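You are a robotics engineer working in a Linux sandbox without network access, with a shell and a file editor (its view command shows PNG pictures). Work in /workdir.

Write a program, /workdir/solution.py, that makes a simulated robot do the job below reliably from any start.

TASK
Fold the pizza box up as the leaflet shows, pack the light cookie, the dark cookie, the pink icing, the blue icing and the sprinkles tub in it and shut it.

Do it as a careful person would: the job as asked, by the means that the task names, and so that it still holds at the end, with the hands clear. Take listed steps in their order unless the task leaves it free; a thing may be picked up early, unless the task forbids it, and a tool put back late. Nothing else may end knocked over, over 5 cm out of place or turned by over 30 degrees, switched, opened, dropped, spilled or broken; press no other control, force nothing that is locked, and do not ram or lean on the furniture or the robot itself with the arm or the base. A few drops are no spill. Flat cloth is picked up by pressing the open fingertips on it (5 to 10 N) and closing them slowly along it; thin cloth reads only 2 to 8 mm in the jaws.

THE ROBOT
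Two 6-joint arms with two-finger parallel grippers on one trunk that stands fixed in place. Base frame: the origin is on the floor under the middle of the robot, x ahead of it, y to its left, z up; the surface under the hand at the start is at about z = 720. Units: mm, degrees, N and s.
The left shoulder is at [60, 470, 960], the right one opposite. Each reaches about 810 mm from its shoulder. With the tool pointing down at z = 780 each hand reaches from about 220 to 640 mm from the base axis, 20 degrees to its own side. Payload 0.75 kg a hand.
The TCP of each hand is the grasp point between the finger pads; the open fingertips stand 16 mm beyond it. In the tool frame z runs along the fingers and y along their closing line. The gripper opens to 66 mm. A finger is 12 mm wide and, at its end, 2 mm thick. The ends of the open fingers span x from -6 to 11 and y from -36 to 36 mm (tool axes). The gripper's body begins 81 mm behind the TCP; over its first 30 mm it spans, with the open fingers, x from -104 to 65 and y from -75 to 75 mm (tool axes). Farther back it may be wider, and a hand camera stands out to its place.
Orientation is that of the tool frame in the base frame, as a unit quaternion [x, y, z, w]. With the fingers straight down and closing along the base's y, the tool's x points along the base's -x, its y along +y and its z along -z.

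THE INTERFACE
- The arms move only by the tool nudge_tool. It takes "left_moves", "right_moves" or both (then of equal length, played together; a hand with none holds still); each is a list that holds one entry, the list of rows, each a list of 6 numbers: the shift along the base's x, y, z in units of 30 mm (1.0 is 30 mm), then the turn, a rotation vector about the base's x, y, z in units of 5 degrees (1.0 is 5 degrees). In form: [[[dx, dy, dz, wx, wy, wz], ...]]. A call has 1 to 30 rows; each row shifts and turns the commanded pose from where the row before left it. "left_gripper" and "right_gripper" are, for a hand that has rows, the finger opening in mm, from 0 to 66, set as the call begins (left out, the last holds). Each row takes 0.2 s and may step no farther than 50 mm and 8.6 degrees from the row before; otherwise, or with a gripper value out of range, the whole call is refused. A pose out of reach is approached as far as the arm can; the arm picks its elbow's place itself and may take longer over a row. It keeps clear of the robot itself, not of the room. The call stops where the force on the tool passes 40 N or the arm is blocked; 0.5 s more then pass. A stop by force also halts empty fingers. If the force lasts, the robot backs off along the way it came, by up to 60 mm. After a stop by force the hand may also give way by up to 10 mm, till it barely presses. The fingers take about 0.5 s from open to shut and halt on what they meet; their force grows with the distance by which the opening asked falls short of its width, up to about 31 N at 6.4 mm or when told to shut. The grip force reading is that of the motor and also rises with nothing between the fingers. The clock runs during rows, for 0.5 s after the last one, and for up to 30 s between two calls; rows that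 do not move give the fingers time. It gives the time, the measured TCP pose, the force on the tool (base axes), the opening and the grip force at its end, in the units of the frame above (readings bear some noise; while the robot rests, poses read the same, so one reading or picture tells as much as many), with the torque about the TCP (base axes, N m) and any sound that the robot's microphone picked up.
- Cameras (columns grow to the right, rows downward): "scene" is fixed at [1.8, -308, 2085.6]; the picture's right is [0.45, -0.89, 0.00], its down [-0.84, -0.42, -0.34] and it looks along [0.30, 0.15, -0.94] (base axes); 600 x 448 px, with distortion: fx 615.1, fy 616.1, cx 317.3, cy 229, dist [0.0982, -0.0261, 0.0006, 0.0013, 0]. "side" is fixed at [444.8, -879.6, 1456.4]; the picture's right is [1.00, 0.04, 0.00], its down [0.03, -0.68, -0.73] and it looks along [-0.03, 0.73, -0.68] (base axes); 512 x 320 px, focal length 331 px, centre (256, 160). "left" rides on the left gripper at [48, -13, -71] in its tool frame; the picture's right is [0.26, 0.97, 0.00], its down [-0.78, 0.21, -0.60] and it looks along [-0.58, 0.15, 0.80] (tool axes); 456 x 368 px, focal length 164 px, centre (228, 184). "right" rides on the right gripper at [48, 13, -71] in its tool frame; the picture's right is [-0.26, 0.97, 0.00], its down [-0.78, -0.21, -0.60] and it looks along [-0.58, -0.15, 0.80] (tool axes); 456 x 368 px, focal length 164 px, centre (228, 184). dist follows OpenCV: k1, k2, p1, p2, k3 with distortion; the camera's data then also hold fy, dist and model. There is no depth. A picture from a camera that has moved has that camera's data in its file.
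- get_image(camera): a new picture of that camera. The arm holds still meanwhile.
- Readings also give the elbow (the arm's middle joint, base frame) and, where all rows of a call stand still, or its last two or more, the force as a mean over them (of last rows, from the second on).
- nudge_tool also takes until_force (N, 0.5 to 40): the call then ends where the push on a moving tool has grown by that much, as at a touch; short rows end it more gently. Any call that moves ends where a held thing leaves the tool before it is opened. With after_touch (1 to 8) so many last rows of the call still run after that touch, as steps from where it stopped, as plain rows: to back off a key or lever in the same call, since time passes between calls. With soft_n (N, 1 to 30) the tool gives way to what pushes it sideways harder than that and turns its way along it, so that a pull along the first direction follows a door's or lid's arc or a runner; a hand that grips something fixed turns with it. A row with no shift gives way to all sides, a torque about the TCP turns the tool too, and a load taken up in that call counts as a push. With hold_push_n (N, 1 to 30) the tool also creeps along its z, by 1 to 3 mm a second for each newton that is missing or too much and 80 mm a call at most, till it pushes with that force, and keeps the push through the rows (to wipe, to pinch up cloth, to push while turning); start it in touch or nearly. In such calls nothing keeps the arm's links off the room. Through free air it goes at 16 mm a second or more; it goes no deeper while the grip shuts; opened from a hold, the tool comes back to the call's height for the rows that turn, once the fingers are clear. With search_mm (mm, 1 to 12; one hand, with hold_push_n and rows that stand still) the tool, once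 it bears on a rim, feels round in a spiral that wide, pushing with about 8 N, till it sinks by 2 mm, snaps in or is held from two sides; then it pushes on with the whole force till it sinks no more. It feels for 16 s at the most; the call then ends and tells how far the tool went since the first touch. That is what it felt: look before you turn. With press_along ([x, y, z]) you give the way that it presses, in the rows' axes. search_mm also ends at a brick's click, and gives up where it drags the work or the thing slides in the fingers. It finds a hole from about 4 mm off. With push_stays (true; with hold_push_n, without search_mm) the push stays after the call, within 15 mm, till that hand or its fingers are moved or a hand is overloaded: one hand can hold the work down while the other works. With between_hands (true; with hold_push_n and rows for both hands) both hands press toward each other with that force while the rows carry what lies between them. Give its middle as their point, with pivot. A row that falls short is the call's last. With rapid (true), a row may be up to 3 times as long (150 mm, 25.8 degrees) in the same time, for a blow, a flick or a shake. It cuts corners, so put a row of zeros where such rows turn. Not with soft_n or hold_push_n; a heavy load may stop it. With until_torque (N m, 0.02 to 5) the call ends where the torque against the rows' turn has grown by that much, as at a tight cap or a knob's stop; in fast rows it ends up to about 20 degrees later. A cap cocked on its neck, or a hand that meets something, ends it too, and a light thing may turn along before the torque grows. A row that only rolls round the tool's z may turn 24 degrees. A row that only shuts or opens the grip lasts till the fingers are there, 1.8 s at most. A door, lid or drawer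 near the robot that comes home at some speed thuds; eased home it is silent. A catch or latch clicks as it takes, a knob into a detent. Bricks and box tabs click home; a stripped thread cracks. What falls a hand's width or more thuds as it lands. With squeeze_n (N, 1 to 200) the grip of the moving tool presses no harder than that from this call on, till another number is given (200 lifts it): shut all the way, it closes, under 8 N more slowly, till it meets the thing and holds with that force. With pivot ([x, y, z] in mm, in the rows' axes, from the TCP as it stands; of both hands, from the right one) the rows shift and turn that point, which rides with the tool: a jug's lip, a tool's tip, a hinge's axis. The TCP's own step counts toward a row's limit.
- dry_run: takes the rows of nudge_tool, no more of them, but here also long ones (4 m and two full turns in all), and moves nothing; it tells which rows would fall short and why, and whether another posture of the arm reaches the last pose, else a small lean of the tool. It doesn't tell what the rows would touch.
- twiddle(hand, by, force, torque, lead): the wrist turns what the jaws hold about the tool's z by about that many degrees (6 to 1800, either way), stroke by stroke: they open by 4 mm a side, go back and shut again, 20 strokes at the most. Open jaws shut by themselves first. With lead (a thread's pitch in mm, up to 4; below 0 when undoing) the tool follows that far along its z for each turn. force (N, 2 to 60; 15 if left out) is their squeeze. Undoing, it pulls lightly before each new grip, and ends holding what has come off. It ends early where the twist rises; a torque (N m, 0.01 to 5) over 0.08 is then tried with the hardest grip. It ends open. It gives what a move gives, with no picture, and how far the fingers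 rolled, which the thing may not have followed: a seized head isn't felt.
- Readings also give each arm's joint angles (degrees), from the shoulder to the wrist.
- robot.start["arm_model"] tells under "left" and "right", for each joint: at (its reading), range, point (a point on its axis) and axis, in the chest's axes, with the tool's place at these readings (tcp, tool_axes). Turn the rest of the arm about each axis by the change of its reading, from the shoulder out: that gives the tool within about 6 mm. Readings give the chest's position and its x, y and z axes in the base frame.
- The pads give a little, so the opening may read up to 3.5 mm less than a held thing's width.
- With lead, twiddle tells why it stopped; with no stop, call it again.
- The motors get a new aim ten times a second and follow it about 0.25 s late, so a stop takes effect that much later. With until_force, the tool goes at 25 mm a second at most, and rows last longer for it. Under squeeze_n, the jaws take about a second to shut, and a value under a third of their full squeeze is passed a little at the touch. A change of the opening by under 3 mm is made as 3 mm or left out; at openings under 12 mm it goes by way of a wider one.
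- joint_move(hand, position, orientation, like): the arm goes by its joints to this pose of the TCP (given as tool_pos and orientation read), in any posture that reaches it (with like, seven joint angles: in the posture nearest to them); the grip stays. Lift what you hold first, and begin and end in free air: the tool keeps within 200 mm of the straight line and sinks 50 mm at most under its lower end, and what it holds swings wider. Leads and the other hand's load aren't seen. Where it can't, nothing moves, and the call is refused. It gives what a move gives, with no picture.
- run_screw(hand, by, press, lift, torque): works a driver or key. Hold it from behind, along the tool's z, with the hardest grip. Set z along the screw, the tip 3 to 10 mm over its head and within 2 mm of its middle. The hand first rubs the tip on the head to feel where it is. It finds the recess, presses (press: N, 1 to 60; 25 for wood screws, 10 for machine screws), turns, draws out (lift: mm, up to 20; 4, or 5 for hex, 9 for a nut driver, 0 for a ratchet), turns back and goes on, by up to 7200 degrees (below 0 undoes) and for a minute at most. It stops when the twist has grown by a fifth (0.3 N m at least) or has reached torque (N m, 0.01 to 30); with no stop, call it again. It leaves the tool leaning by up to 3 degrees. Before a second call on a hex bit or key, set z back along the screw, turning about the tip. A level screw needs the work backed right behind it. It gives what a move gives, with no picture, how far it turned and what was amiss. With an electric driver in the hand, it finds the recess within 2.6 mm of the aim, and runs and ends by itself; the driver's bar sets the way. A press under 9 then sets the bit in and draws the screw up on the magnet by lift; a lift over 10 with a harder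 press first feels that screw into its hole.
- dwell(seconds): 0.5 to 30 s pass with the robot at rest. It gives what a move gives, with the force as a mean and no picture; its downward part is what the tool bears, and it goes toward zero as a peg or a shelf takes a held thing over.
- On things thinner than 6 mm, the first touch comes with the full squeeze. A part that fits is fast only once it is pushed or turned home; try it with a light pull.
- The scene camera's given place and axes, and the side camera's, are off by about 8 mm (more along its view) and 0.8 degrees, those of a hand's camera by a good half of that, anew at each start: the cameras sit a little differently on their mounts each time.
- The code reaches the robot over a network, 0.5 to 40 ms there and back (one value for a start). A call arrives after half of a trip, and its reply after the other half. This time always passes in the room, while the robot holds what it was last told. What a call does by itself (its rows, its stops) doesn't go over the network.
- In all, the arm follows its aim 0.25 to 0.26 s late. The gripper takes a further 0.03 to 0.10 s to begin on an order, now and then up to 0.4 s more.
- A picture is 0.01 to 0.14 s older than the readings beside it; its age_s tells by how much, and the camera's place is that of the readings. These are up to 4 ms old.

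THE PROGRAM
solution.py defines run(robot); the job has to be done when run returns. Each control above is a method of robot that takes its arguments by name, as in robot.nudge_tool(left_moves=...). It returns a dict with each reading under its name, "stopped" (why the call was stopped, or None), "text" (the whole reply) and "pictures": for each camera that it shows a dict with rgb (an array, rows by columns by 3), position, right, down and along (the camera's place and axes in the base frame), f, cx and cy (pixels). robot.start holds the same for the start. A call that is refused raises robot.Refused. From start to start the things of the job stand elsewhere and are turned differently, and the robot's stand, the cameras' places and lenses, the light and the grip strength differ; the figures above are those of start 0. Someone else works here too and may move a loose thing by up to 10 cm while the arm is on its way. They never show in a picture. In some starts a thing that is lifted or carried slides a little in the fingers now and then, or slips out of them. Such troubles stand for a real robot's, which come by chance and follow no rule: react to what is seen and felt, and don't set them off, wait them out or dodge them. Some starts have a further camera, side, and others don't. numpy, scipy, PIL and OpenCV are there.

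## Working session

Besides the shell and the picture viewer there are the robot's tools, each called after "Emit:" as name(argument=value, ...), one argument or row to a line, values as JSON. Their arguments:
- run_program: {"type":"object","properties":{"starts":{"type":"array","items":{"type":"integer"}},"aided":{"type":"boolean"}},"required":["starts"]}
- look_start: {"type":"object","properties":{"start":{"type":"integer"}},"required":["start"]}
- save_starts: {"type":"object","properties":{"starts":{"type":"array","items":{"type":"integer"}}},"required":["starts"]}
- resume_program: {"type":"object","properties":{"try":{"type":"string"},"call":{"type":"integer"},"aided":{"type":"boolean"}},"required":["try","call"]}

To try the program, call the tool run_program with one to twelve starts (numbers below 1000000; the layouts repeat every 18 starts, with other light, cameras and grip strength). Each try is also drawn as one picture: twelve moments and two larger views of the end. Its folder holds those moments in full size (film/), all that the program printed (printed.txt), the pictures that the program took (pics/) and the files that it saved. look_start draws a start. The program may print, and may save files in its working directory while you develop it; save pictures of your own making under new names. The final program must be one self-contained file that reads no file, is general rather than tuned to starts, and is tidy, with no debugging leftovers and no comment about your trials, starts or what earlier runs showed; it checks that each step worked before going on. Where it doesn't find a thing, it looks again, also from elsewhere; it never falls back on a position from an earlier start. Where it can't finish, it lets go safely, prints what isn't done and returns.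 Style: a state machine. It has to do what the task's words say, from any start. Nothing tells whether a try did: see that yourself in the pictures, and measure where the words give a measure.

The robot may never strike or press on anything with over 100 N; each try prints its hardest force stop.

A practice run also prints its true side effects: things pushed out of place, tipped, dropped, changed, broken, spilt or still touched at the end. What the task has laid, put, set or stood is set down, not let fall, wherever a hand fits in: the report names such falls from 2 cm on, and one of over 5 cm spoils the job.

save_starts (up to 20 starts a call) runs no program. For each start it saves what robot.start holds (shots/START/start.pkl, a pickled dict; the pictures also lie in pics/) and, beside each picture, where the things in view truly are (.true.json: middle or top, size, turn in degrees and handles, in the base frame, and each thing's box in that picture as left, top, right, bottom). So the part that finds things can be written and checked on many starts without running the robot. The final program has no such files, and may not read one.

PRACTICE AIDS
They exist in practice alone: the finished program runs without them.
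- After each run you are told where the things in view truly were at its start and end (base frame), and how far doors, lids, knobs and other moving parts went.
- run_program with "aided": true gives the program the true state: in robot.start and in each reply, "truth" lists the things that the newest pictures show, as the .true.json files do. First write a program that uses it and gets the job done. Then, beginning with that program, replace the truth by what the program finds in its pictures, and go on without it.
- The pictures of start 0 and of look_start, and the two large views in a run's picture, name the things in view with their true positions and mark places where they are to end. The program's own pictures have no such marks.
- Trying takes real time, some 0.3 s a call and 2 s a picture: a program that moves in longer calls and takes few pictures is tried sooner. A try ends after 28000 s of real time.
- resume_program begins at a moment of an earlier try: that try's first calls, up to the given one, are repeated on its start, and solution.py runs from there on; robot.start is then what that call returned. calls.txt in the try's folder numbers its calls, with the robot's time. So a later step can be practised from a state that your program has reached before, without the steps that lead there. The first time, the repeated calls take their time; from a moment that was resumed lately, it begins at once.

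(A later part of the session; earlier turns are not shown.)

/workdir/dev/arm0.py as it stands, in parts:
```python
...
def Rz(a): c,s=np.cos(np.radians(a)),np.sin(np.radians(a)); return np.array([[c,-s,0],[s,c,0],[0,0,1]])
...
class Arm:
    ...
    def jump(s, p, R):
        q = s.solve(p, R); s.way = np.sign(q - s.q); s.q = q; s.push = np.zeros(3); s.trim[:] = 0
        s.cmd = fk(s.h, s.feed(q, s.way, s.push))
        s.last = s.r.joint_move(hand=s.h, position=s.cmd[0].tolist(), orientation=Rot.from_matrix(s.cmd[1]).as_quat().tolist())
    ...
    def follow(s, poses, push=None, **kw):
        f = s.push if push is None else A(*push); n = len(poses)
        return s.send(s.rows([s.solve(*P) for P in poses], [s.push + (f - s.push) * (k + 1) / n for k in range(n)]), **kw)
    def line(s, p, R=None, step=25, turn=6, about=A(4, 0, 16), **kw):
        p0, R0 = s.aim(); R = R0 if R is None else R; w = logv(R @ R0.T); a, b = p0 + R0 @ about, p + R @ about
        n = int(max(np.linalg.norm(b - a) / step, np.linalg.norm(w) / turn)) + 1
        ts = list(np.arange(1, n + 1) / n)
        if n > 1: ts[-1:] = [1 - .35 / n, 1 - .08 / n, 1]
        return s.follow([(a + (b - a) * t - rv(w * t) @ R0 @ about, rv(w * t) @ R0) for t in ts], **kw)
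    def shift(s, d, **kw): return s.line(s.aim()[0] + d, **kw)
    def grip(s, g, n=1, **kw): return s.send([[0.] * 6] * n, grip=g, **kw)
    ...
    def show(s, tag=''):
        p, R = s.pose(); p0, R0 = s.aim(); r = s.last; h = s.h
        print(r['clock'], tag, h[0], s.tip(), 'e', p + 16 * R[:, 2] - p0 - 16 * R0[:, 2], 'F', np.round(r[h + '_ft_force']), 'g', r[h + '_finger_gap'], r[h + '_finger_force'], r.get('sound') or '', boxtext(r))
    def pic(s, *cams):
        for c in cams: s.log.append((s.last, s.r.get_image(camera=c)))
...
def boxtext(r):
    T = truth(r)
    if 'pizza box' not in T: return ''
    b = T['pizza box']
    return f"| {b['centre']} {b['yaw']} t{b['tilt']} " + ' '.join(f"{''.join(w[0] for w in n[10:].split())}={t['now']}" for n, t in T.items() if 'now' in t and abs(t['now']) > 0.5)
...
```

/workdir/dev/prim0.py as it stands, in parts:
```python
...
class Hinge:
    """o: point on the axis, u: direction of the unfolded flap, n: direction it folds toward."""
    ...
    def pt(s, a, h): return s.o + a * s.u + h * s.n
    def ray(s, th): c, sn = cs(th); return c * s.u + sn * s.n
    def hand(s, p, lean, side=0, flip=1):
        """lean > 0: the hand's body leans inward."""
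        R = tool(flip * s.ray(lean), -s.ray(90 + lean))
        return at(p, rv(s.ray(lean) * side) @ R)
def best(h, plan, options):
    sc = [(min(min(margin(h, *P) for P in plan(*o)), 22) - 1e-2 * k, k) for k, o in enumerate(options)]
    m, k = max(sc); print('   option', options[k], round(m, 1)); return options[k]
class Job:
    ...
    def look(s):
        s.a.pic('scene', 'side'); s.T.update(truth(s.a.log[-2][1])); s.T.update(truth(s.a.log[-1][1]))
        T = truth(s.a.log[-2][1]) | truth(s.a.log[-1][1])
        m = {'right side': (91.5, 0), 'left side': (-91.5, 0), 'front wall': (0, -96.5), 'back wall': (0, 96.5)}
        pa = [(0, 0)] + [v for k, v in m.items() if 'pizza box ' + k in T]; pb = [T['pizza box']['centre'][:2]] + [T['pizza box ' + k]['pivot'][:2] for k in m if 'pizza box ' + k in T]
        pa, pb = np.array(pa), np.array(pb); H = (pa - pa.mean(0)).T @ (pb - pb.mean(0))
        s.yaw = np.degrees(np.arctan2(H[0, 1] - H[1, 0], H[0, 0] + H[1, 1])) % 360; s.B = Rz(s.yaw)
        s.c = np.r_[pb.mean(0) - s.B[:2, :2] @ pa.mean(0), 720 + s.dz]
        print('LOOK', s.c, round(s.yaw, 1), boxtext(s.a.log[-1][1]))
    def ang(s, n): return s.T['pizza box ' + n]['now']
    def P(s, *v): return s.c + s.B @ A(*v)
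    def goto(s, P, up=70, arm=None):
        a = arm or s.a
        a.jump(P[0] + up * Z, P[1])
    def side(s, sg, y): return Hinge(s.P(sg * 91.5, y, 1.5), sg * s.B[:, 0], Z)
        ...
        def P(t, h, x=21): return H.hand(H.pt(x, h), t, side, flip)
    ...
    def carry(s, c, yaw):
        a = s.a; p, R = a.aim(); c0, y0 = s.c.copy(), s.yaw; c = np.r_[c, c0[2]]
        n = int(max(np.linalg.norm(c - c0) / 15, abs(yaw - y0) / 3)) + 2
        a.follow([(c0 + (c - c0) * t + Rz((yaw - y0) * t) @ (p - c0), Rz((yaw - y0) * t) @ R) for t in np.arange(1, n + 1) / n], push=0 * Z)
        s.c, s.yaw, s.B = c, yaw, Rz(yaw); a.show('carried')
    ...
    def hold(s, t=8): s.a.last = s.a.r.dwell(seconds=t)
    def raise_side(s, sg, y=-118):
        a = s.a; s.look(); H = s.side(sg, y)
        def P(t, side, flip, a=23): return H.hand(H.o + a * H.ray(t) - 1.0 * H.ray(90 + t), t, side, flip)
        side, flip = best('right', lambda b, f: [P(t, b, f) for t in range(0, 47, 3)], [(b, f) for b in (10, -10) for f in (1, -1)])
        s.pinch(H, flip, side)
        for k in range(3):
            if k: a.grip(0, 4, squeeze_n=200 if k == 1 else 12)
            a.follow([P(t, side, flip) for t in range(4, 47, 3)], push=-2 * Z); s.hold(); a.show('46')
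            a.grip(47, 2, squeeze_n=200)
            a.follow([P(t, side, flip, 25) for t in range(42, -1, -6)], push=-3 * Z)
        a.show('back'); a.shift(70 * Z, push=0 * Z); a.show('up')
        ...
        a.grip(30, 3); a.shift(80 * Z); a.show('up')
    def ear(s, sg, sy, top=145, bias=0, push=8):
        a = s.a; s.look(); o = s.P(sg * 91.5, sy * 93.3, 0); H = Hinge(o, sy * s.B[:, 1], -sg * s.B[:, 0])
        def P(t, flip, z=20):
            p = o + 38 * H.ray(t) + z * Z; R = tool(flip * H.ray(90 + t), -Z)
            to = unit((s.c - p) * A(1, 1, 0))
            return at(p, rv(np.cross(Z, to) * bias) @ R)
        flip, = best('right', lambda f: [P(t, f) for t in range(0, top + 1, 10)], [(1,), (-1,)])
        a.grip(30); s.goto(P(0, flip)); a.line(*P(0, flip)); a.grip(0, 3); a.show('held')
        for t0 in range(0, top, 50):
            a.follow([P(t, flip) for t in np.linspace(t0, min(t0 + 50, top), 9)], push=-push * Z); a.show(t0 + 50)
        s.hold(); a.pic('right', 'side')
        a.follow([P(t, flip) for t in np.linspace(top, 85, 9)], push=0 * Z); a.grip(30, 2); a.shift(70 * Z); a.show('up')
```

Emit:
resume_program(
  try="024_start13",
  call=103,
  aided=true,
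)

```text
start 13: the program ran to its end; ended at 266 s after 32 calls; force stops 0; side effects: kit box inner is still touched; picture: runs/025_start13/film.png
truly, at the start (base frame, mm): pizza box middle [358.0, -161.0, 721.0], turned -180.0 degrees; light cookie middle [331.0, 256.0, 732.0], turned -92.0 degrees; pizza box inside top [358.0, -163.0, 723.0], turned -180.0 degrees; dark cookie middle [341.0, 179.0, 732.0], turned -72.0 degrees; pink icing middle [418.0, 253.0, 735.0], turned -92.0 degrees; blue icing middle [426.0, 176.0, 735.0], turned -92.0 degrees; sprinkles tub middle [500.0, 212.0, 735.0], turned -92.0 degrees; pizza box right front ear middle [242.0, -39.0, 721.0], turned to -0.0 degrees (shut 90.0, open 0.0); pizza box front wall middle [358.0, -40.0, 721.0], turned to -0.0 degrees (shut 90.0, open 0.0); pizza box wall top middle [358.0, -13.0, 721.0], turned to -0.0 degrees (shut 90.0, open 0.0); pizza box inner wall middle [358.0, 14.0, 721.0], turned to 0.0 degrees (shut 90.0, open 0.0); pizza box right side middle [243.0, -162.0, 721.0], turned to 0.0 degrees (shut 90.0, open 0.0); teal party tray middle [412.0, 215.0, 725.0], turned -92.0 degrees; pizza box left front ear middle [473.0, -38.0, 721.0], turned to -0.0 degrees (shut 90.0, open 0.0); pizza box left side middle [474.0, -161.0, 721.0], turned to 0.0 degrees (shut 90.0, open 0.0); pizza box right back ear middle [243.0, -282.0, 721.0], turned to 0.0 degrees (shut 90.0, open 0.0)
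truly, at the end (base frame, mm): pizza box middle [244.0, -331.0, 737.0], turned 95.0 degrees; light cookie middle [331.0, 256.0, 732.0], turned -92.0 degrees; pizza box inside top [242.0, -332.0, 738.0], turned 95.0 degrees; dark cookie middle [341.0, 179.0, 732.0], turned -72.0 degrees; pink icing middle [418.0, 253.0, 735.0], turned -92.0 degrees; blue icing middle [426.0, 176.0, 735.0], turned -92.0 degrees; sprinkles tub middle [500.0, 212.0, 735.0], turned -92.0 degrees; pizza box right front ear middle [332.0, -239.0, 811.0], turned to 24.8 degrees (shut 90.0, open 0.0); pizza box inner wall middle [399.0, -315.0, 818.0], turned to 1.3 degrees (shut 90.0, open 0.0); pizza box wall top middle [375.0, -318.0, 805.0], turned to 1.1 degrees (shut 90.0, open 0.0); pizza box front wall middle [351.0, -320.0, 793.0], turned to -0.7 degrees (shut 90.0, open 0.0); pizza box left front ear middle [325.0, -387.0, 809.0], turned to 77.1 degrees (shut 90.0, open 0.0); pizza box right side middle [226.0, -238.0, 754.0], turned to 84.7 degrees (shut 90.0, open 0.0); pizza box left side middle [241.0, -425.0, 762.0], turned to 85.1 degrees (shut 90.0, open 0.0); teal party tray middle [412.0, 215.0, 725.0], turned -92.0 degrees; box leaflet middle [764.0, -90.0, 853.0], turned -90.0 degrees
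truly, parts that move: pizza box right front ear turns from 90 (shut) to 0 (open) degrees: -0 at the start, -15.1 to 69.6 on the way, 24.8 at the end; pizza box front wall turns from 90 (shut) to 0 (open) degrees: -0 at the start, -4.4 to 1.1 on the way, -0.7 at the end; pizza box wall top turns from 90 (shut) to 0 (open) degrees: -0 at the start, -0 to 2.7 on the way, 1.1 at the end; pizza box inner wall turns from 90 (shut) to 0 (open) degrees: 0 at the start, 0 to 1.9 on the way, 1.3 at the end; pizza box right side turns from 90 (shut) to 0 (open) degrees: 0 at the start, 0 to 143.2 on the way, 84.7 at the end; pizza box left front ear turns from 90 (shut) to 0 (open) degrees: -0 at the start, -18.3 to 137.5 on the way, 77.1 at the end; pizza box left side turns from 90 (shut) to 0 (open) degrees: 0 at the start, -0.1 to 142.6 on the way, 85.1 at the end; pizza box right back ear turns from 90 (shut) to 0 (open) degrees: 0 at the start, -15.5 to 0.3 on the way, -2.7 at the end
restored /workdir/runs/024_start13/state.pkl 212.2
LOOK [ 403.  -326.8  722.8] 163.8 | [403.0, -327.0, 722.0] 164.0 t0 rs=85.2 rfe=-1.9 rbe=-2.7 wt=0.9 ls=84.7 lfe=-7.0
   option (-1,) 17.8
218.7 held r [ 527.7 -226.3  742. ] e [ 0.2 -0.1 -0.8] F [6. 4. 8.] g 1.9 32.8  | [403.0, -327.0, 722.0] 164.0 t0 lfe=-2.0 wt=0.9 ls=89.0 rfe=-1.9 rs=85.1 lbe=-7.0 bw=-0.6
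221.1 50 r [ 494.7 -230.5  742.1] e [-1.   0.6 -0.7] F [17.  9. -5.] g 1.9 33.1  | [408.0, -339.0, 722.0] 170.0 t0 lfe=42.6 wt=0.9 ls=90.0 rfe=-1.9 rs=85.0 lbe=-7.0
223.4 100 r [ 478.3 -256.3  742.2] e [-0.8  2.3 -0.6] F [16. 10. -5.] g 1.9 33.5  | [409.0, -339.0, 722.0] 171.0 t0 lfe=92.2 wt=0.9 ls=90.1 rfe=-1.9 rs=85.0 lbe=-7.0
225.7 150 r [ 485.8 -285.5  742.2] e [-1.4  1.  -0.6] F [-18.  -7.   8.] g 1.9 33.1  | [409.0, -342.0, 722.0] 171.0 t0 lfe=137.4 ls=90.1 wt=0.9 rfe=-1.9 rs=85.0 lbe=-7.0
239.4 up r [ 480.8 -246.8  813.2] e [-0.6  2.1  0.4] F [-2. -1. -8.] g 29.8 0.1  | [411.0, -341.0, 722.0] 171.0 t0 lfe=77.1 wt=0.9 ls=85.3 rfe=-1.9 rs=85.0 lbe=-7.0
LOOK [ 410.6 -340.6  722.8] 170.8 | [411.0, -341.0, 722.0] 171.0 t0 lfe=77.1 wt=0.9 ls=85.3 rfe=-1.9 rs=85.0 lbe=-7.0
   option (-1,) 22.0
245.0 held r [ 339.1 -195.3  741.1] e [-2.1  1.1 -1.7] F [-2. -2.  7.] g 1.9 32.9  | [408.0, -340.0, 722.0] 171.0 t0 wt=0.9 rs=92.7 lfe=77.1 ls=85.2
247.3 50 r [ 365.5 -212.4  740.8] e [-2.3  2.1 -2.1] F [10. 12.  2.] g 1.9 33.1  | [358.0, -360.0, 724.0] 148.0 t1 rfe=25.3 fw=-0.9 wt=1.7 rs=95.9 lfe=77.1 ls=85.2 bw=-1.3 lbe=-7.0
249.7 100 r [ 371.2 -246.4  743.5] e [0.2 0.  0.7] F [12.  8. -6.] g 1.9 33.3  | [298.0, -359.0, 726.0] 120.0 t0 rfe=47.7 fw=-4.4 wt=2.7 iw=1.9 lfe=77.1 rs=96.1 ls=85.1 bw=-2.6 lbe=-7.0
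252.0 150 r [ 351.6 -267.6  741.3] e [-0.1  0.6 -1.5] F [11.  7. -9.] g 1.9 33.2  | [250.0, -331.0, 724.0] 95.0 t1 rfe=69.0 wt=1.4 iw=1.4 lfe=77.1 rs=92.1 ls=85.1 bw=-2.7 lbe=-7.0
265.6 up r [ 372.5 -234.9  812. ] e [-0.5  1.8 -0.8] F [ -4.  -2. -10.] g 29.8 0.1  | [244.0, -331.0, 737.0] 95.0 t28 rfe=24.8 iw=1.3 wt=1.1 fw=-0.7 lfe=77.1 rs=84.7 ls=85.1 bw=-3.5
LOOK [ 244.2 -331.4  722.8] 95.2 | [244.0, -331.0, 737.0] 95.0 t28 rfe=24.8 iw=1.3 wt=1.1 fw=-0.7 lfe=77.1 rs=84.7 ls=85.1 bw=-3.5
```

```bash
cd /workdir; python3 - <<'EOF'
s=open('dev/prim0.py').read()
s=s.replace("""        for t0 in range(0, top, 50):
            a.follow([P(t, flip) for t in np.linspace(t0, min(t0 + 50, top), 9)], push=-push * Z); a.show(t0 + 50)
""","""        a.follow([P(0, flip)], push=-push * Z)
        a.follow([P(t, flip) for t in np.linspace(0, top, 26)]); a.show(top)
""").replace("a.grip(0, 3); a.show('held')","a.grip(0, 3)").replace("bias=0, push=8","bias=0, push=13").replace("s.hold(); a.pic('right', 'side')\n        a.follow([P(t, flip) for t in np.linspace(top, 85, 9)], push=0 * Z); a.grip(30, 2); a.shift(70 * Z)","s.hold()\n        a.follow([P(t, flip) for t in np.linspace(top, 85, 9)]); a.grip(30, 2); a.shift(70 * Z, push=0 * Z)")
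s=s.replace("        print('LOOK', s.c, round(s.yaw, 1), boxtext(s.a.log[-1][1]))\n","")
open('dev/prim0.py','w').write(s)
EOF
cat > dev/e6.py <<'EOF'
def run(robot):
    s = Job(robot); a = s.a
    s.ear(-1, -1); s.ear(1, -1); s.ear(-1, 1); s.ear(1, 1); s.look()
EOF
cat dev/arm0.py dev/dbg.py dev/prim0.py dev/e6.py > solution.py
```

```text
(no output)
```

Emit:
resume_program(
  try="024_start13",
  call=103,
  aided=true,
)

```text
start 13: the program ran to its end; ended at 317 s after 50 calls; force stops 0; side effects: none; picture: runs/026_start13/film.png
truly, at the start (base frame, mm): pizza box middle [358.0, -161.0, 721.0], turned -180.0 degrees; light cookie middle [331.0, 256.0, 732.0], turned -92.0 degrees; pizza box inside top [358.0, -163.0, 723.0], turned -180.0 degrees; dark cookie middle [341.0, 179.0, 732.0], turned -72.0 degrees; pink icing middle [418.0, 253.0, 735.0], turned -92.0 degrees; blue icing middle [426.0, 176.0, 735.0], turned -92.0 degrees; sprinkles tub middle [500.0, 212.0, 735.0], turned -92.0 degrees; pizza box right front ear middle [242.0, -39.0, 721.0], turned to -0.0 degrees (shut 90.0, open 0.0); pizza box front wall middle [358.0, -40.0, 721.0], turned to -0.0 degrees (shut 90.0, open 0.0); pizza box wall top middle [358.0, -13.0, 721.0], turned to -0.0 degrees (shut 90.0, open 0.0); pizza box inner wall middle [358.0, 14.0, 721.0], turned to 0.0 degrees (shut 90.0, open 0.0); pizza box right side middle [243.0, -162.0, 721.0], turned to 0.0 degrees (shut 90.0, open 0.0); teal party tray middle [412.0, 215.0, 725.0], turned -92.0 degrees; pizza box left front ear middle [473.0, -38.0, 721.0], turned to -0.0 degrees (shut 90.0, open 0.0); pizza box left side middle [474.0, -161.0, 721.0], turned to 0.0 degrees (shut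 90.0, open 0.0); pizza box right back ear middle [243.0, -282.0, 721.0], turned to 0.0 degrees (shut 90.0, open 0.0)
truly, at the end (base frame, mm): pizza box middle [445.0, -324.0, 722.0], turned 153.0 degrees; light cookie middle [331.0, 256.0, 732.0], turned -92.0 degrees; pizza box inside top [444.0, -326.0, 723.0], turned 153.0 degrees; dark cookie middle [341.0, 179.0, 732.0], turned -72.0 degrees; pink icing middle [418.0, 253.0, 735.0], turned -92.0 degrees; blue icing middle [426.0, 176.0, 735.0], turned -92.0 degrees; sprinkles tub middle [500.0, 212.0, 735.0], turned -92.0 degrees; pizza box right back ear middle [341.0, -380.0, 747.0], turned to 83.0 degrees (shut 90.0, open 0.0); pizza box back wall middle [390.0, -432.0, 722.0], turned to -0.0 degrees (shut 90.0, open 0.0); pizza box right side middle [362.0, -281.0, 746.0], turned to 85.5 degrees (shut 90.0, open 0.0); pizza box left back ear middle [459.0, -448.0, 747.0], turned to 67.3 degrees (shut 90.0, open 0.0); pizza box lid middle [337.0, -534.0, 721.0], turned to 0.0 degrees (shut 90.0, open 0.0); pizza box right lid wing middle [241.0, -489.0, 722.0], turned to 0.2 degrees (shut 90.0, open 0.0); pizza box left side middle [528.0, -367.0, 746.0], turned to 85.3 degrees (shut 90.0, open 0.0); pizza box right front ear middle [431.0, -210.0, 748.0], turned to 85.5 degrees (shut 90.0, open 0.0); pizza box left lid wing middle [430.0, -585.0, 722.0], turned to 0.2 degrees (shut 90.0, open 0.0)
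truly, parts that move: pizza box right front ear turns from 90 (shut) to 0 (open) degrees: -0 at the start, -1.9 to 145.6 on the way, 85.5 at the end; pizza box front wall turns from 90 (shut) to 0 (open) degrees: -0 at the start, -0 to 0.9 on the way, 0.6 at the end; pizza box wall top turns from 90 (shut) to 0 (open) degrees: -0 at the start, -0 to 0.9 on the way, 0.9 at the end; pizza box inner wall turns from 90 (shut) to 0 (open) degrees: 0 at the start, 0 to 0.5 on the way, 0.5 at the end; pizza box right side turns from 90 (shut) to 0 (open) degrees: 0 at the start, 0 to 91.7 on the way, 85.5 at the end; pizza box left front ear turns from 90 (shut) to 0 (open) degrees: -0 at the start, -7 to 137.7 on the way, 78 at the end; pizza box left side turns from 90 (shut) to 0 (open) degrees: 0 at the start, 0 to 90.3 on the way, 85.3 at the end; pizza box right back ear turns from 90 (shut) to 0 (open) degrees: 0 at the start, -2.7 to 143.5 on the way, 83 at the end
restored /workdir/runs/024_start13/state.pkl 212.2
   option (-1,) 17.8
225.3 145 r [ 485.7 -285.5  741.9] e [-1.5  0.9 -0.9] F [-15.  -5.   9.] g 1.9 32.9  | [408.0, -340.0, 722.0] 169.0 t0 lfe=137.4 ls=90.2 fw=0.8 wt=0.9 rfe=-1.9 rs=85.0 lbe=-7.0
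238.9 up r [ 480.9 -246.7  813.8] e [-0.6  2.2  1. ] F [-2. -2. -7.] g 29.8 0.1  | [409.0, -340.0, 722.0] 170.0 t0 lfe=78.0 fw=0.8 wt=0.9 ls=85.3 rfe=-1.9 rs=85.0 lbe=-7.0
   option (-1,) 22.0
250.9 145 r [ 349.3 -267.6  740.9] e [-2.2 -1.1 -1.9] F [11.  7. -6.] g 1.9 32.9  | [407.0, -340.0, 721.0] 170.0 t0 rfe=145.2 rs=91.3 fw=0.8 wt=0.9 lfe=78.0 ls=85.2 rbe=-2.7
264.5 up r [ 372.8 -232.9  814. ] e [-0.7  2.6  1.2] F [-3. -2. -9.] g 29.8 0.0  | [406.0, -340.0, 722.0] 170.0 t0 rfe=85.5 fw=0.7 wt=0.9 rs=85.3 lfe=78.0 ls=85.2 rbe=-2.7
   option (1,) 22.0
276.9 145 r [ 461.3 -412.1  740.5] e [-1.8  1.4 -2.3] F [-14.  -2.   6.] g 1.9 33.2  | [445.0, -327.0, 721.0] 151.0 t0 lbe=126.2 ls=90.3 rbe=-2.7 rs=85.2 lfe=78.0 fw=0.7
290.4 up r [ 442.3 -444.8  814.1] e [ 1.2 -0.3  1.3] F [ -2.   0. -10.] g 29.8 0.1  | [446.0, -326.0, 722.0] 151.0 t0 lbe=67.3 ls=85.4 rbe=-2.7 rs=85.2 lfe=78.0
   option (1,) 10.9
302.9 145 r [ 353.  -349.   741.2] e [-2.1 -2.2 -1.6] F [-11.  -6.   5.] g 1.9 32.8  | [443.0, -326.0, 722.0] 152.0 t0 rbe=143.4 rs=91.7 lbe=67.3 rfe=85.5 ls=85.3 fw=0.6
316.6 up r [ 355.3 -384.9  812.4] e [ 2.7 -0.2 -0.4] F [ -2.  -0. -10.] g 29.8 0.1  | [445.0, -324.0, 722.0] 153.0 t0 rbe=83.0 rs=85.5 lbe=67.3 ls=85.3 rfe=85.5
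```

```bash
cd /workdir; tail -3 runs/026_start13/calls.txt | head -1; cat >> dev/prim0.py <<'EOF'
    def move_box(s, c, yaw, sg=-1):
        a = s.a; s.look(); H = s.side(sg, 0)
        def plan(f):
            p, R = H.hand(H.pt(1, 18), 0, 0, f); D = Rz(yaw - s.yaw)
            return [(p, R), (np.r_[c, s.c[2]] + D @ (p - s.c), D @ R)]
        f, = best('right', plan, [(1,), (-1,)]); P = plan(f)[0]
        a.grip(30); s.goto(P); a.line(*P); a.grip(0, 3); a.shift(2 * Z); s.carry(c, yaw); a.grip(30, 2); a.shift(70 * Z)
    def end(s, sy, x=0): return Hinge(s.P(x, sy * 96.5, 1.5), sy * s.B[:, 1], Z)
    def tip_over(s, sy, top=50, x=53):
        a = s.a; s.look(); H = s.end(sy, x)
        def P(t, f): return H.hand(H.o - 3.2 * H.ray(t) + 19 * H.ray(90 + t), t, 0, f)
        f, = best('right', lambda f: [P(-t, f) for t in range(0, top + 1, 5)], [(1,), (-1,)])
        a.grip(30); s.goto(P(0, f)); a.line(*P(0, f)); a.grip(0, 3); a.follow([P(0, f)], push=-9 * Z)
        a.follow([P(-t, f) for t in np.linspace(0, top, 14)]); s.hold(); a.show('tipped'); a.pic('side', 'scene')
        a.follow([P(-t, f) for t in np.linspace(top, 0, 14)]); a.grip(20, 2); a.shift(80 * Z, push=0 * Z); a.show('up')
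    def front1(s):
        a = s.a; s.look(); H = s.end(-1)
        def P(t, f, r=33): return H.hand(H.o + r * H.ray(90 + t), t, 0, f)
        f, = best('right', lambda f: [P(t, f) for t in range(-55, 60, 5)], [(1,), (-1,)]); s.f = f
        a.grip(40); p, R = H.hand(H.pt(29, 19), -55, 0, f); back = 85 * H.ray(27)
        a.jump(p + back + 60 * Z, R); a.line(p + back, R); a.pic('side'); a.line(p, R); a.show('under'); a.pic('side')
        a.grip(0, 3); a.show('shut')
        a.follow([P(t, f) for t in np.linspace(-55, 0, 14)], push=-3 * Z); s.hold(); a.show('front up'); a.pic('side')
        a.follow([P(t, f) for t in np.linspace(0, -36, 8)], push=0 * Z); a.grip(20, 2); a.show('free')
EOF
cat > dev/e6.py <<'EOF'
def run(robot):
    s = Job(robot); a = s.a
    s.move_box((400, -390), 175); s.tip_over(-1); s.front1()
EOF
cat dev/arm0.py dev/dbg.py dev/prim0.py dev/e6.py > solution.py
```

```text
151 316.6 s nudge_tool
```

```bash
cd /workdir; cat dev/arm0.py; cat dev/dbg.py
```

```text
import numpy as np, pickle
from scipy.spatial.transform import Rotation as Rot
np.set_printoptions(suppress=True, precision=1, linewidth=220)
A = lambda *a: np.array(a, float)
X, Y, Z = np.eye(3)
def rv(*v): return Rot.from_rotvec(np.radians(np.ravel(v))).as_matrix()
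def logv(R): return np.degrees(Rot.from_matrix(R).as_rotvec())
def unit(v): return v / np.linalg.norm(v)
SH = {'left': A(60, 470, 960), 'right': A(60, -470, 960)}
def Rx(a): c,s=np.cos(np.radians(a)),np.sin(np.radians(a)); return np.array([[1,0,0],[0,c,-s],[0,s,c]])
def Ry(a): c,s=np.cos(np.radians(a)),np.sin(np.radians(a)); return np.array([[c,0,s],[0,1,0],[-s,0,c]])
def Rz(a): c,s=np.cos(np.radians(a)),np.sin(np.radians(a)); return np.array([[c,-s,0],[s,c,0],[0,0,1]])
TM=np.array([[0,0,1],[0,1,0],[-1,0,0.]])
DOWN = np.diag([-1., 1., -1.])
def joints(h,r):
    return ik(h, A(*r[h+'_tool_pos']), Rot.from_quat(r[h+'_orientation']).as_matrix())
def fk(h,q,full=False):
    R1=Rz(q[0]); R2=R1@Ry(q[1]); e=SH[h]+R2@A(59.62,0,299.98); R3=R2@Ry(q[2]-90); w=e+R3@A(300,0,0); R4=R3@Rx(q[3]); R5=R4@Ry(q[4]); R6=R5@Rx(q[5])
    p=w+199.8*R6[:,0]
    if full: return p,R6@TM,[SH[h],SH[h],e,w,w,w],[R1[:,2],R2[:,1],R3[:,1],R4[:,0],R5[:,1],R6[:,0]]
    return p,R6@TM
def grav(h,q):
    p,R,O,ax=fk(h,q,True); g=A(0,0,-9.81)/1000
    ms=[(1,0.8,(O[1]*0.3+O[2]*0.7)),(2,0.8,O[2]*0.65+O[3]*0.35),(3,0.32,O[2]*0.15+O[3]*0.85),(4,0.41,O[3]+50*ax[5]),(5,0.45,O[3]+110*ax[5]-12*R[:,0])]
    return A(*[sum(np.cross(c-O[j],m*g)@ax[j] for k,m,c in ms if k>=j) for j in range(6)])
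def jac(h,q,at):
    p,R,O,ax=fk(h,q,True)
    return np.array([np.cross(ax[j],at-O[j]) for j in range(6)]).T/1000
def ik(h, p, R):
    w = p - 199.8 * R[:, 2] - SH[h]
    q1 = np.degrees(np.arctan2(w[1], w[0])); r = np.hypot(w[0], w[1]); d = np.hypot(r, w[2])
    a, b = 305.85, 300.
    if d > a + b: return None
    el = np.arctan2(w[2], r) + np.arccos((a * a + d * d - b * b) / (2 * a * d))
    q2 = 90 - np.degrees(el) - 11.24
    pitch = -np.degrees(np.arctan2(w[2] - a * np.sin(el), r - a * np.cos(el)))
    M = (Rz(q1) @ Ry(pitch)).T @ R @ TM.T
    q4, q5, q6 = np.degrees([np.arctan2(M[1, 0], -M[2, 0]), np.arccos(np.clip(M[0, 0], -1, 1)), np.arctan2(M[0, 1], M[0, 2])])
    return A(q1, q2, pitch + 90 - q2, q4, q5, q6)
LO, HI = A(-170, -100, 5, -170, 12, -172), A(170, 67, 170, 170, 123, 172)
def margin(h, p, R):
    q = ik(h, p, R)
    return -99 if q is None else min((q - LO).min(), (HI - q).min())
SAG = A(0, .15, .13, .45, .45, 0)
GIVE = A(.35, .1, .11, .35, .5, 2.)
class Arm:
    def __init__(s, robot, h, off=np.zeros(6)):
        s.r, s.h, s.off, s.last = robot, h, A(*off), robot.start
        s.way = np.zeros(6); s.q = joints(h, s.last); s.push = np.zeros(3); s.trim = np.zeros(6)
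        s.cmd = fk(h, s.feed(s.q, s.way, s.push)); s.gap = s.last[h + '_finger_gap']; s.log = []
    def feed(s, q, way, push):
        g = grav(s.h, q); p, R = fk(s.h, q)
        return q - SAG * g + A(.18, .45 + .085 * abs(g[1]), .55, .22, .3, .25) * way + GIVE * (push @ jac(s.h, q, p + 16 * R[:, 2])) + s.trim
    def pose(s): return fk(s.h, joints(s.h, s.last) + s.off)
    def aim(s): return fk(s.h, s.q + s.off)
    def tip(s, side=0):
        p, R = s.pose(); return p + R @ A(4, side * s.last[s.h + '_finger_gap'] / 2, 16)
    def solve(s, p, R):
        assert margin(s.h, p, R) > -3, (p, ik(s.h, p, R))
        return ik(s.h, p, R) - s.off
    def jump(s, p, R):
        q = s.solve(p, R); s.way = np.sign(q - s.q); s.q = q; s.push = np.zeros(3); s.trim[:] = 0
        s.cmd = fk(s.h, s.feed(q, s.way, s.push))
        s.last = s.r.joint_move(hand=s.h, position=s.cmd[0].tolist(), orientation=Rot.from_matrix(s.cmd[1]).as_quat().tolist())
    def rows(s, qs, pushes):
        out = []
        for q, f in zip(qs, pushes):
            s.way = np.clip(s.way + (q - s.q) / .05, -1, 1); s.q = q; s.push = f
            p, R = fk(s.h, s.feed(q, s.way, f))
            d, w = p - s.cmd[0], logv(R @ s.cmd[1].T)
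            n = int(max(np.linalg.norm(d) / 49, np.linalg.norm(w) / 8.5)) + 1
            out += [np.r_[d / 30 / n, w / 5 / n].tolist()] * n; s.cmd = (p, R)
        return out
    def send(s, rows, grip=None, **kw):
        if grip is not None: kw[s.h + '_gripper'] = s.gap = grip
        for k in range(0, len(rows), 30):
            s.last = s.r.nudge_tool(**kw, **{s.h + '_moves': [rows[k:k + 30]]})
            if s.last['stopped'] or 'short' in s.last['text']: print('STOP', s.last["stopped"] or s.last["text"][-520:-200])
            if s.last['stopped']:
                s.q = joints(s.h, s.last); s.cmd = fk(s.h, s.q); break
        return s.last
    def follow(s, poses, push=None, **kw):
        f = s.push if push is None else A(*push); n = len(poses)
        return s.send(s.rows([s.solve(*P) for P in poses], [s.push + (f - s.push) * (k + 1) / n for k in range(n)]), **kw)
    def line(s, p, R=None, step=25, turn=6, about=A(4, 0, 16), **kw):
        p0, R0 = s.aim(); R = R0 if R is None else R; w = logv(R @ R0.T); a, b = p0 + R0 @ about, p + R @ about
        n = int(max(np.linalg.norm(b - a) / step, np.linalg.norm(w) / turn)) + 1
        ts = list(np.arange(1, n + 1) / n)
        if n > 1: ts[-1:] = [1 - .35 / n, 1 - .08 / n, 1]
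        return s.follow([(a + (b - a) * t - rv(w * t) @ R0 @ about, rv(w * t) @ R0) for t in ts], **kw)
    def shift(s, d, **kw): return s.line(s.aim()[0] + d, **kw)
    def grip(s, g, n=1, **kw): return s.send([[0.] * 6] * n, grip=g, **kw)
    def settle(s, tol=.12, tries=3):
        for k in range(tries):
            e = s.q - joints(s.h, s.last); on = abs(e) > tol * A(1, 1, 1, 2, 2, 4)
            if not on.any(): break
            s.trim += np.where(on & (np.sign(e) == np.sign(s.way)), .8 * e, 0); s.way = np.where(on, np.sign(e), s.way)
            s.send(s.rows([s.q], [s.push]))
    def show(s, tag=''):
        p, R = s.pose(); p0, R0 = s.aim(); r = s.last; h = s.h
        print(r['clock'], tag, h[0], s.tip(), 'e', p + 16 * R[:, 2] - p0 - 16 * R0[:, 2], 'F', np.round(r[h + '_ft_force']), 'g', r[h + '_finger_gap'], r[h + '_finger_force'], r.get('sound') or '', boxtext(r))
    def pic(s, *cams):
        for c in cams: s.log.append((s.last, s.r.get_image(camera=c)))
def truth(r): return {t['name']: t for t in r.get('truth', [])}
def boxtext(r):
    T = truth(r)
    if 'pizza box' not in T: return ''
    b = T['pizza box']
    return f"| {b['centre']} {b['yaw']} t{b['tilt']} " + ' '.join(f"{''.join(w[0] for w in n[10:].split())}={t['now']}" for n, t in T.items() if 'now' in t and abs(t['now']) > 0.5)
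def boxpose(r):
    b = truth(r)['pizza box']; return A(b['centre'][0], b['centre'][1], 720), Rz(b['yaw'])
def tool(y, z):
    z = unit(z); y = unit(y - z * (y @ z)); return np.c_[np.cross(y, z), y, z]
def at(p, R, y=0): return p - R @ A(4, y, 16), R
OFF13 = {'right': [-0.71,-0.61,0.51,2.88,-0.52,1.05], 'left': [1.8,-1.27,1.65,-4.29,-0.07,-1.84]}
import glob, os
_KEYS = ('q', 'way', 'push', 'trim', 'cmd', 'gap')
def _key(r): return (round(r['clock'], 1), tuple(r['left_tool_pos']), tuple(r['right_tool_pos']))
_ARMS = {}
def _save(r):
    with open('state.pkl', 'ab') as f: pickle.dump((r['clock'], r['left_tool_pos'], r['right_tool_pos'], {h: {k: getattr(a, k) for k in _KEYS} for h, a in _ARMS.items()}), f)
def _restore(r):
    for fn in sorted(glob.glob('/workdir/runs/*/state.pkl'))[::-1]:
        with open(fn, 'rb') as f:
            while True:
                try: c, l, rr, S = pickle.load(f)
                except EOFError: break
                if abs(c - r['clock']) < .11 and np.allclose(l, r['left_tool_pos'], atol=.5) and np.allclose(rr, r['right_tool_pos'], atol=.5):
                    for h, a in _ARMS.items():
                        for k, v in S[h].items(): setattr(a, k, v)
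                    print('restored', fn, c); return
    print('NOT restored')
def _wrap(name):
    f = getattr(Arm, name)
    def g(s, *a, **k):
        r = f(s, *a, **k)
        if name == '__init__':
            _ARMS[s.h] = s
            if len(_ARMS) == 2 and s.last['clock'] > 0.5: _restore(s.last)
        else: _save(s.last)
        return r
    setattr(Arm, name, g)
for _n in ('__init__', 'send', 'jump'): _wrap(_n)
```

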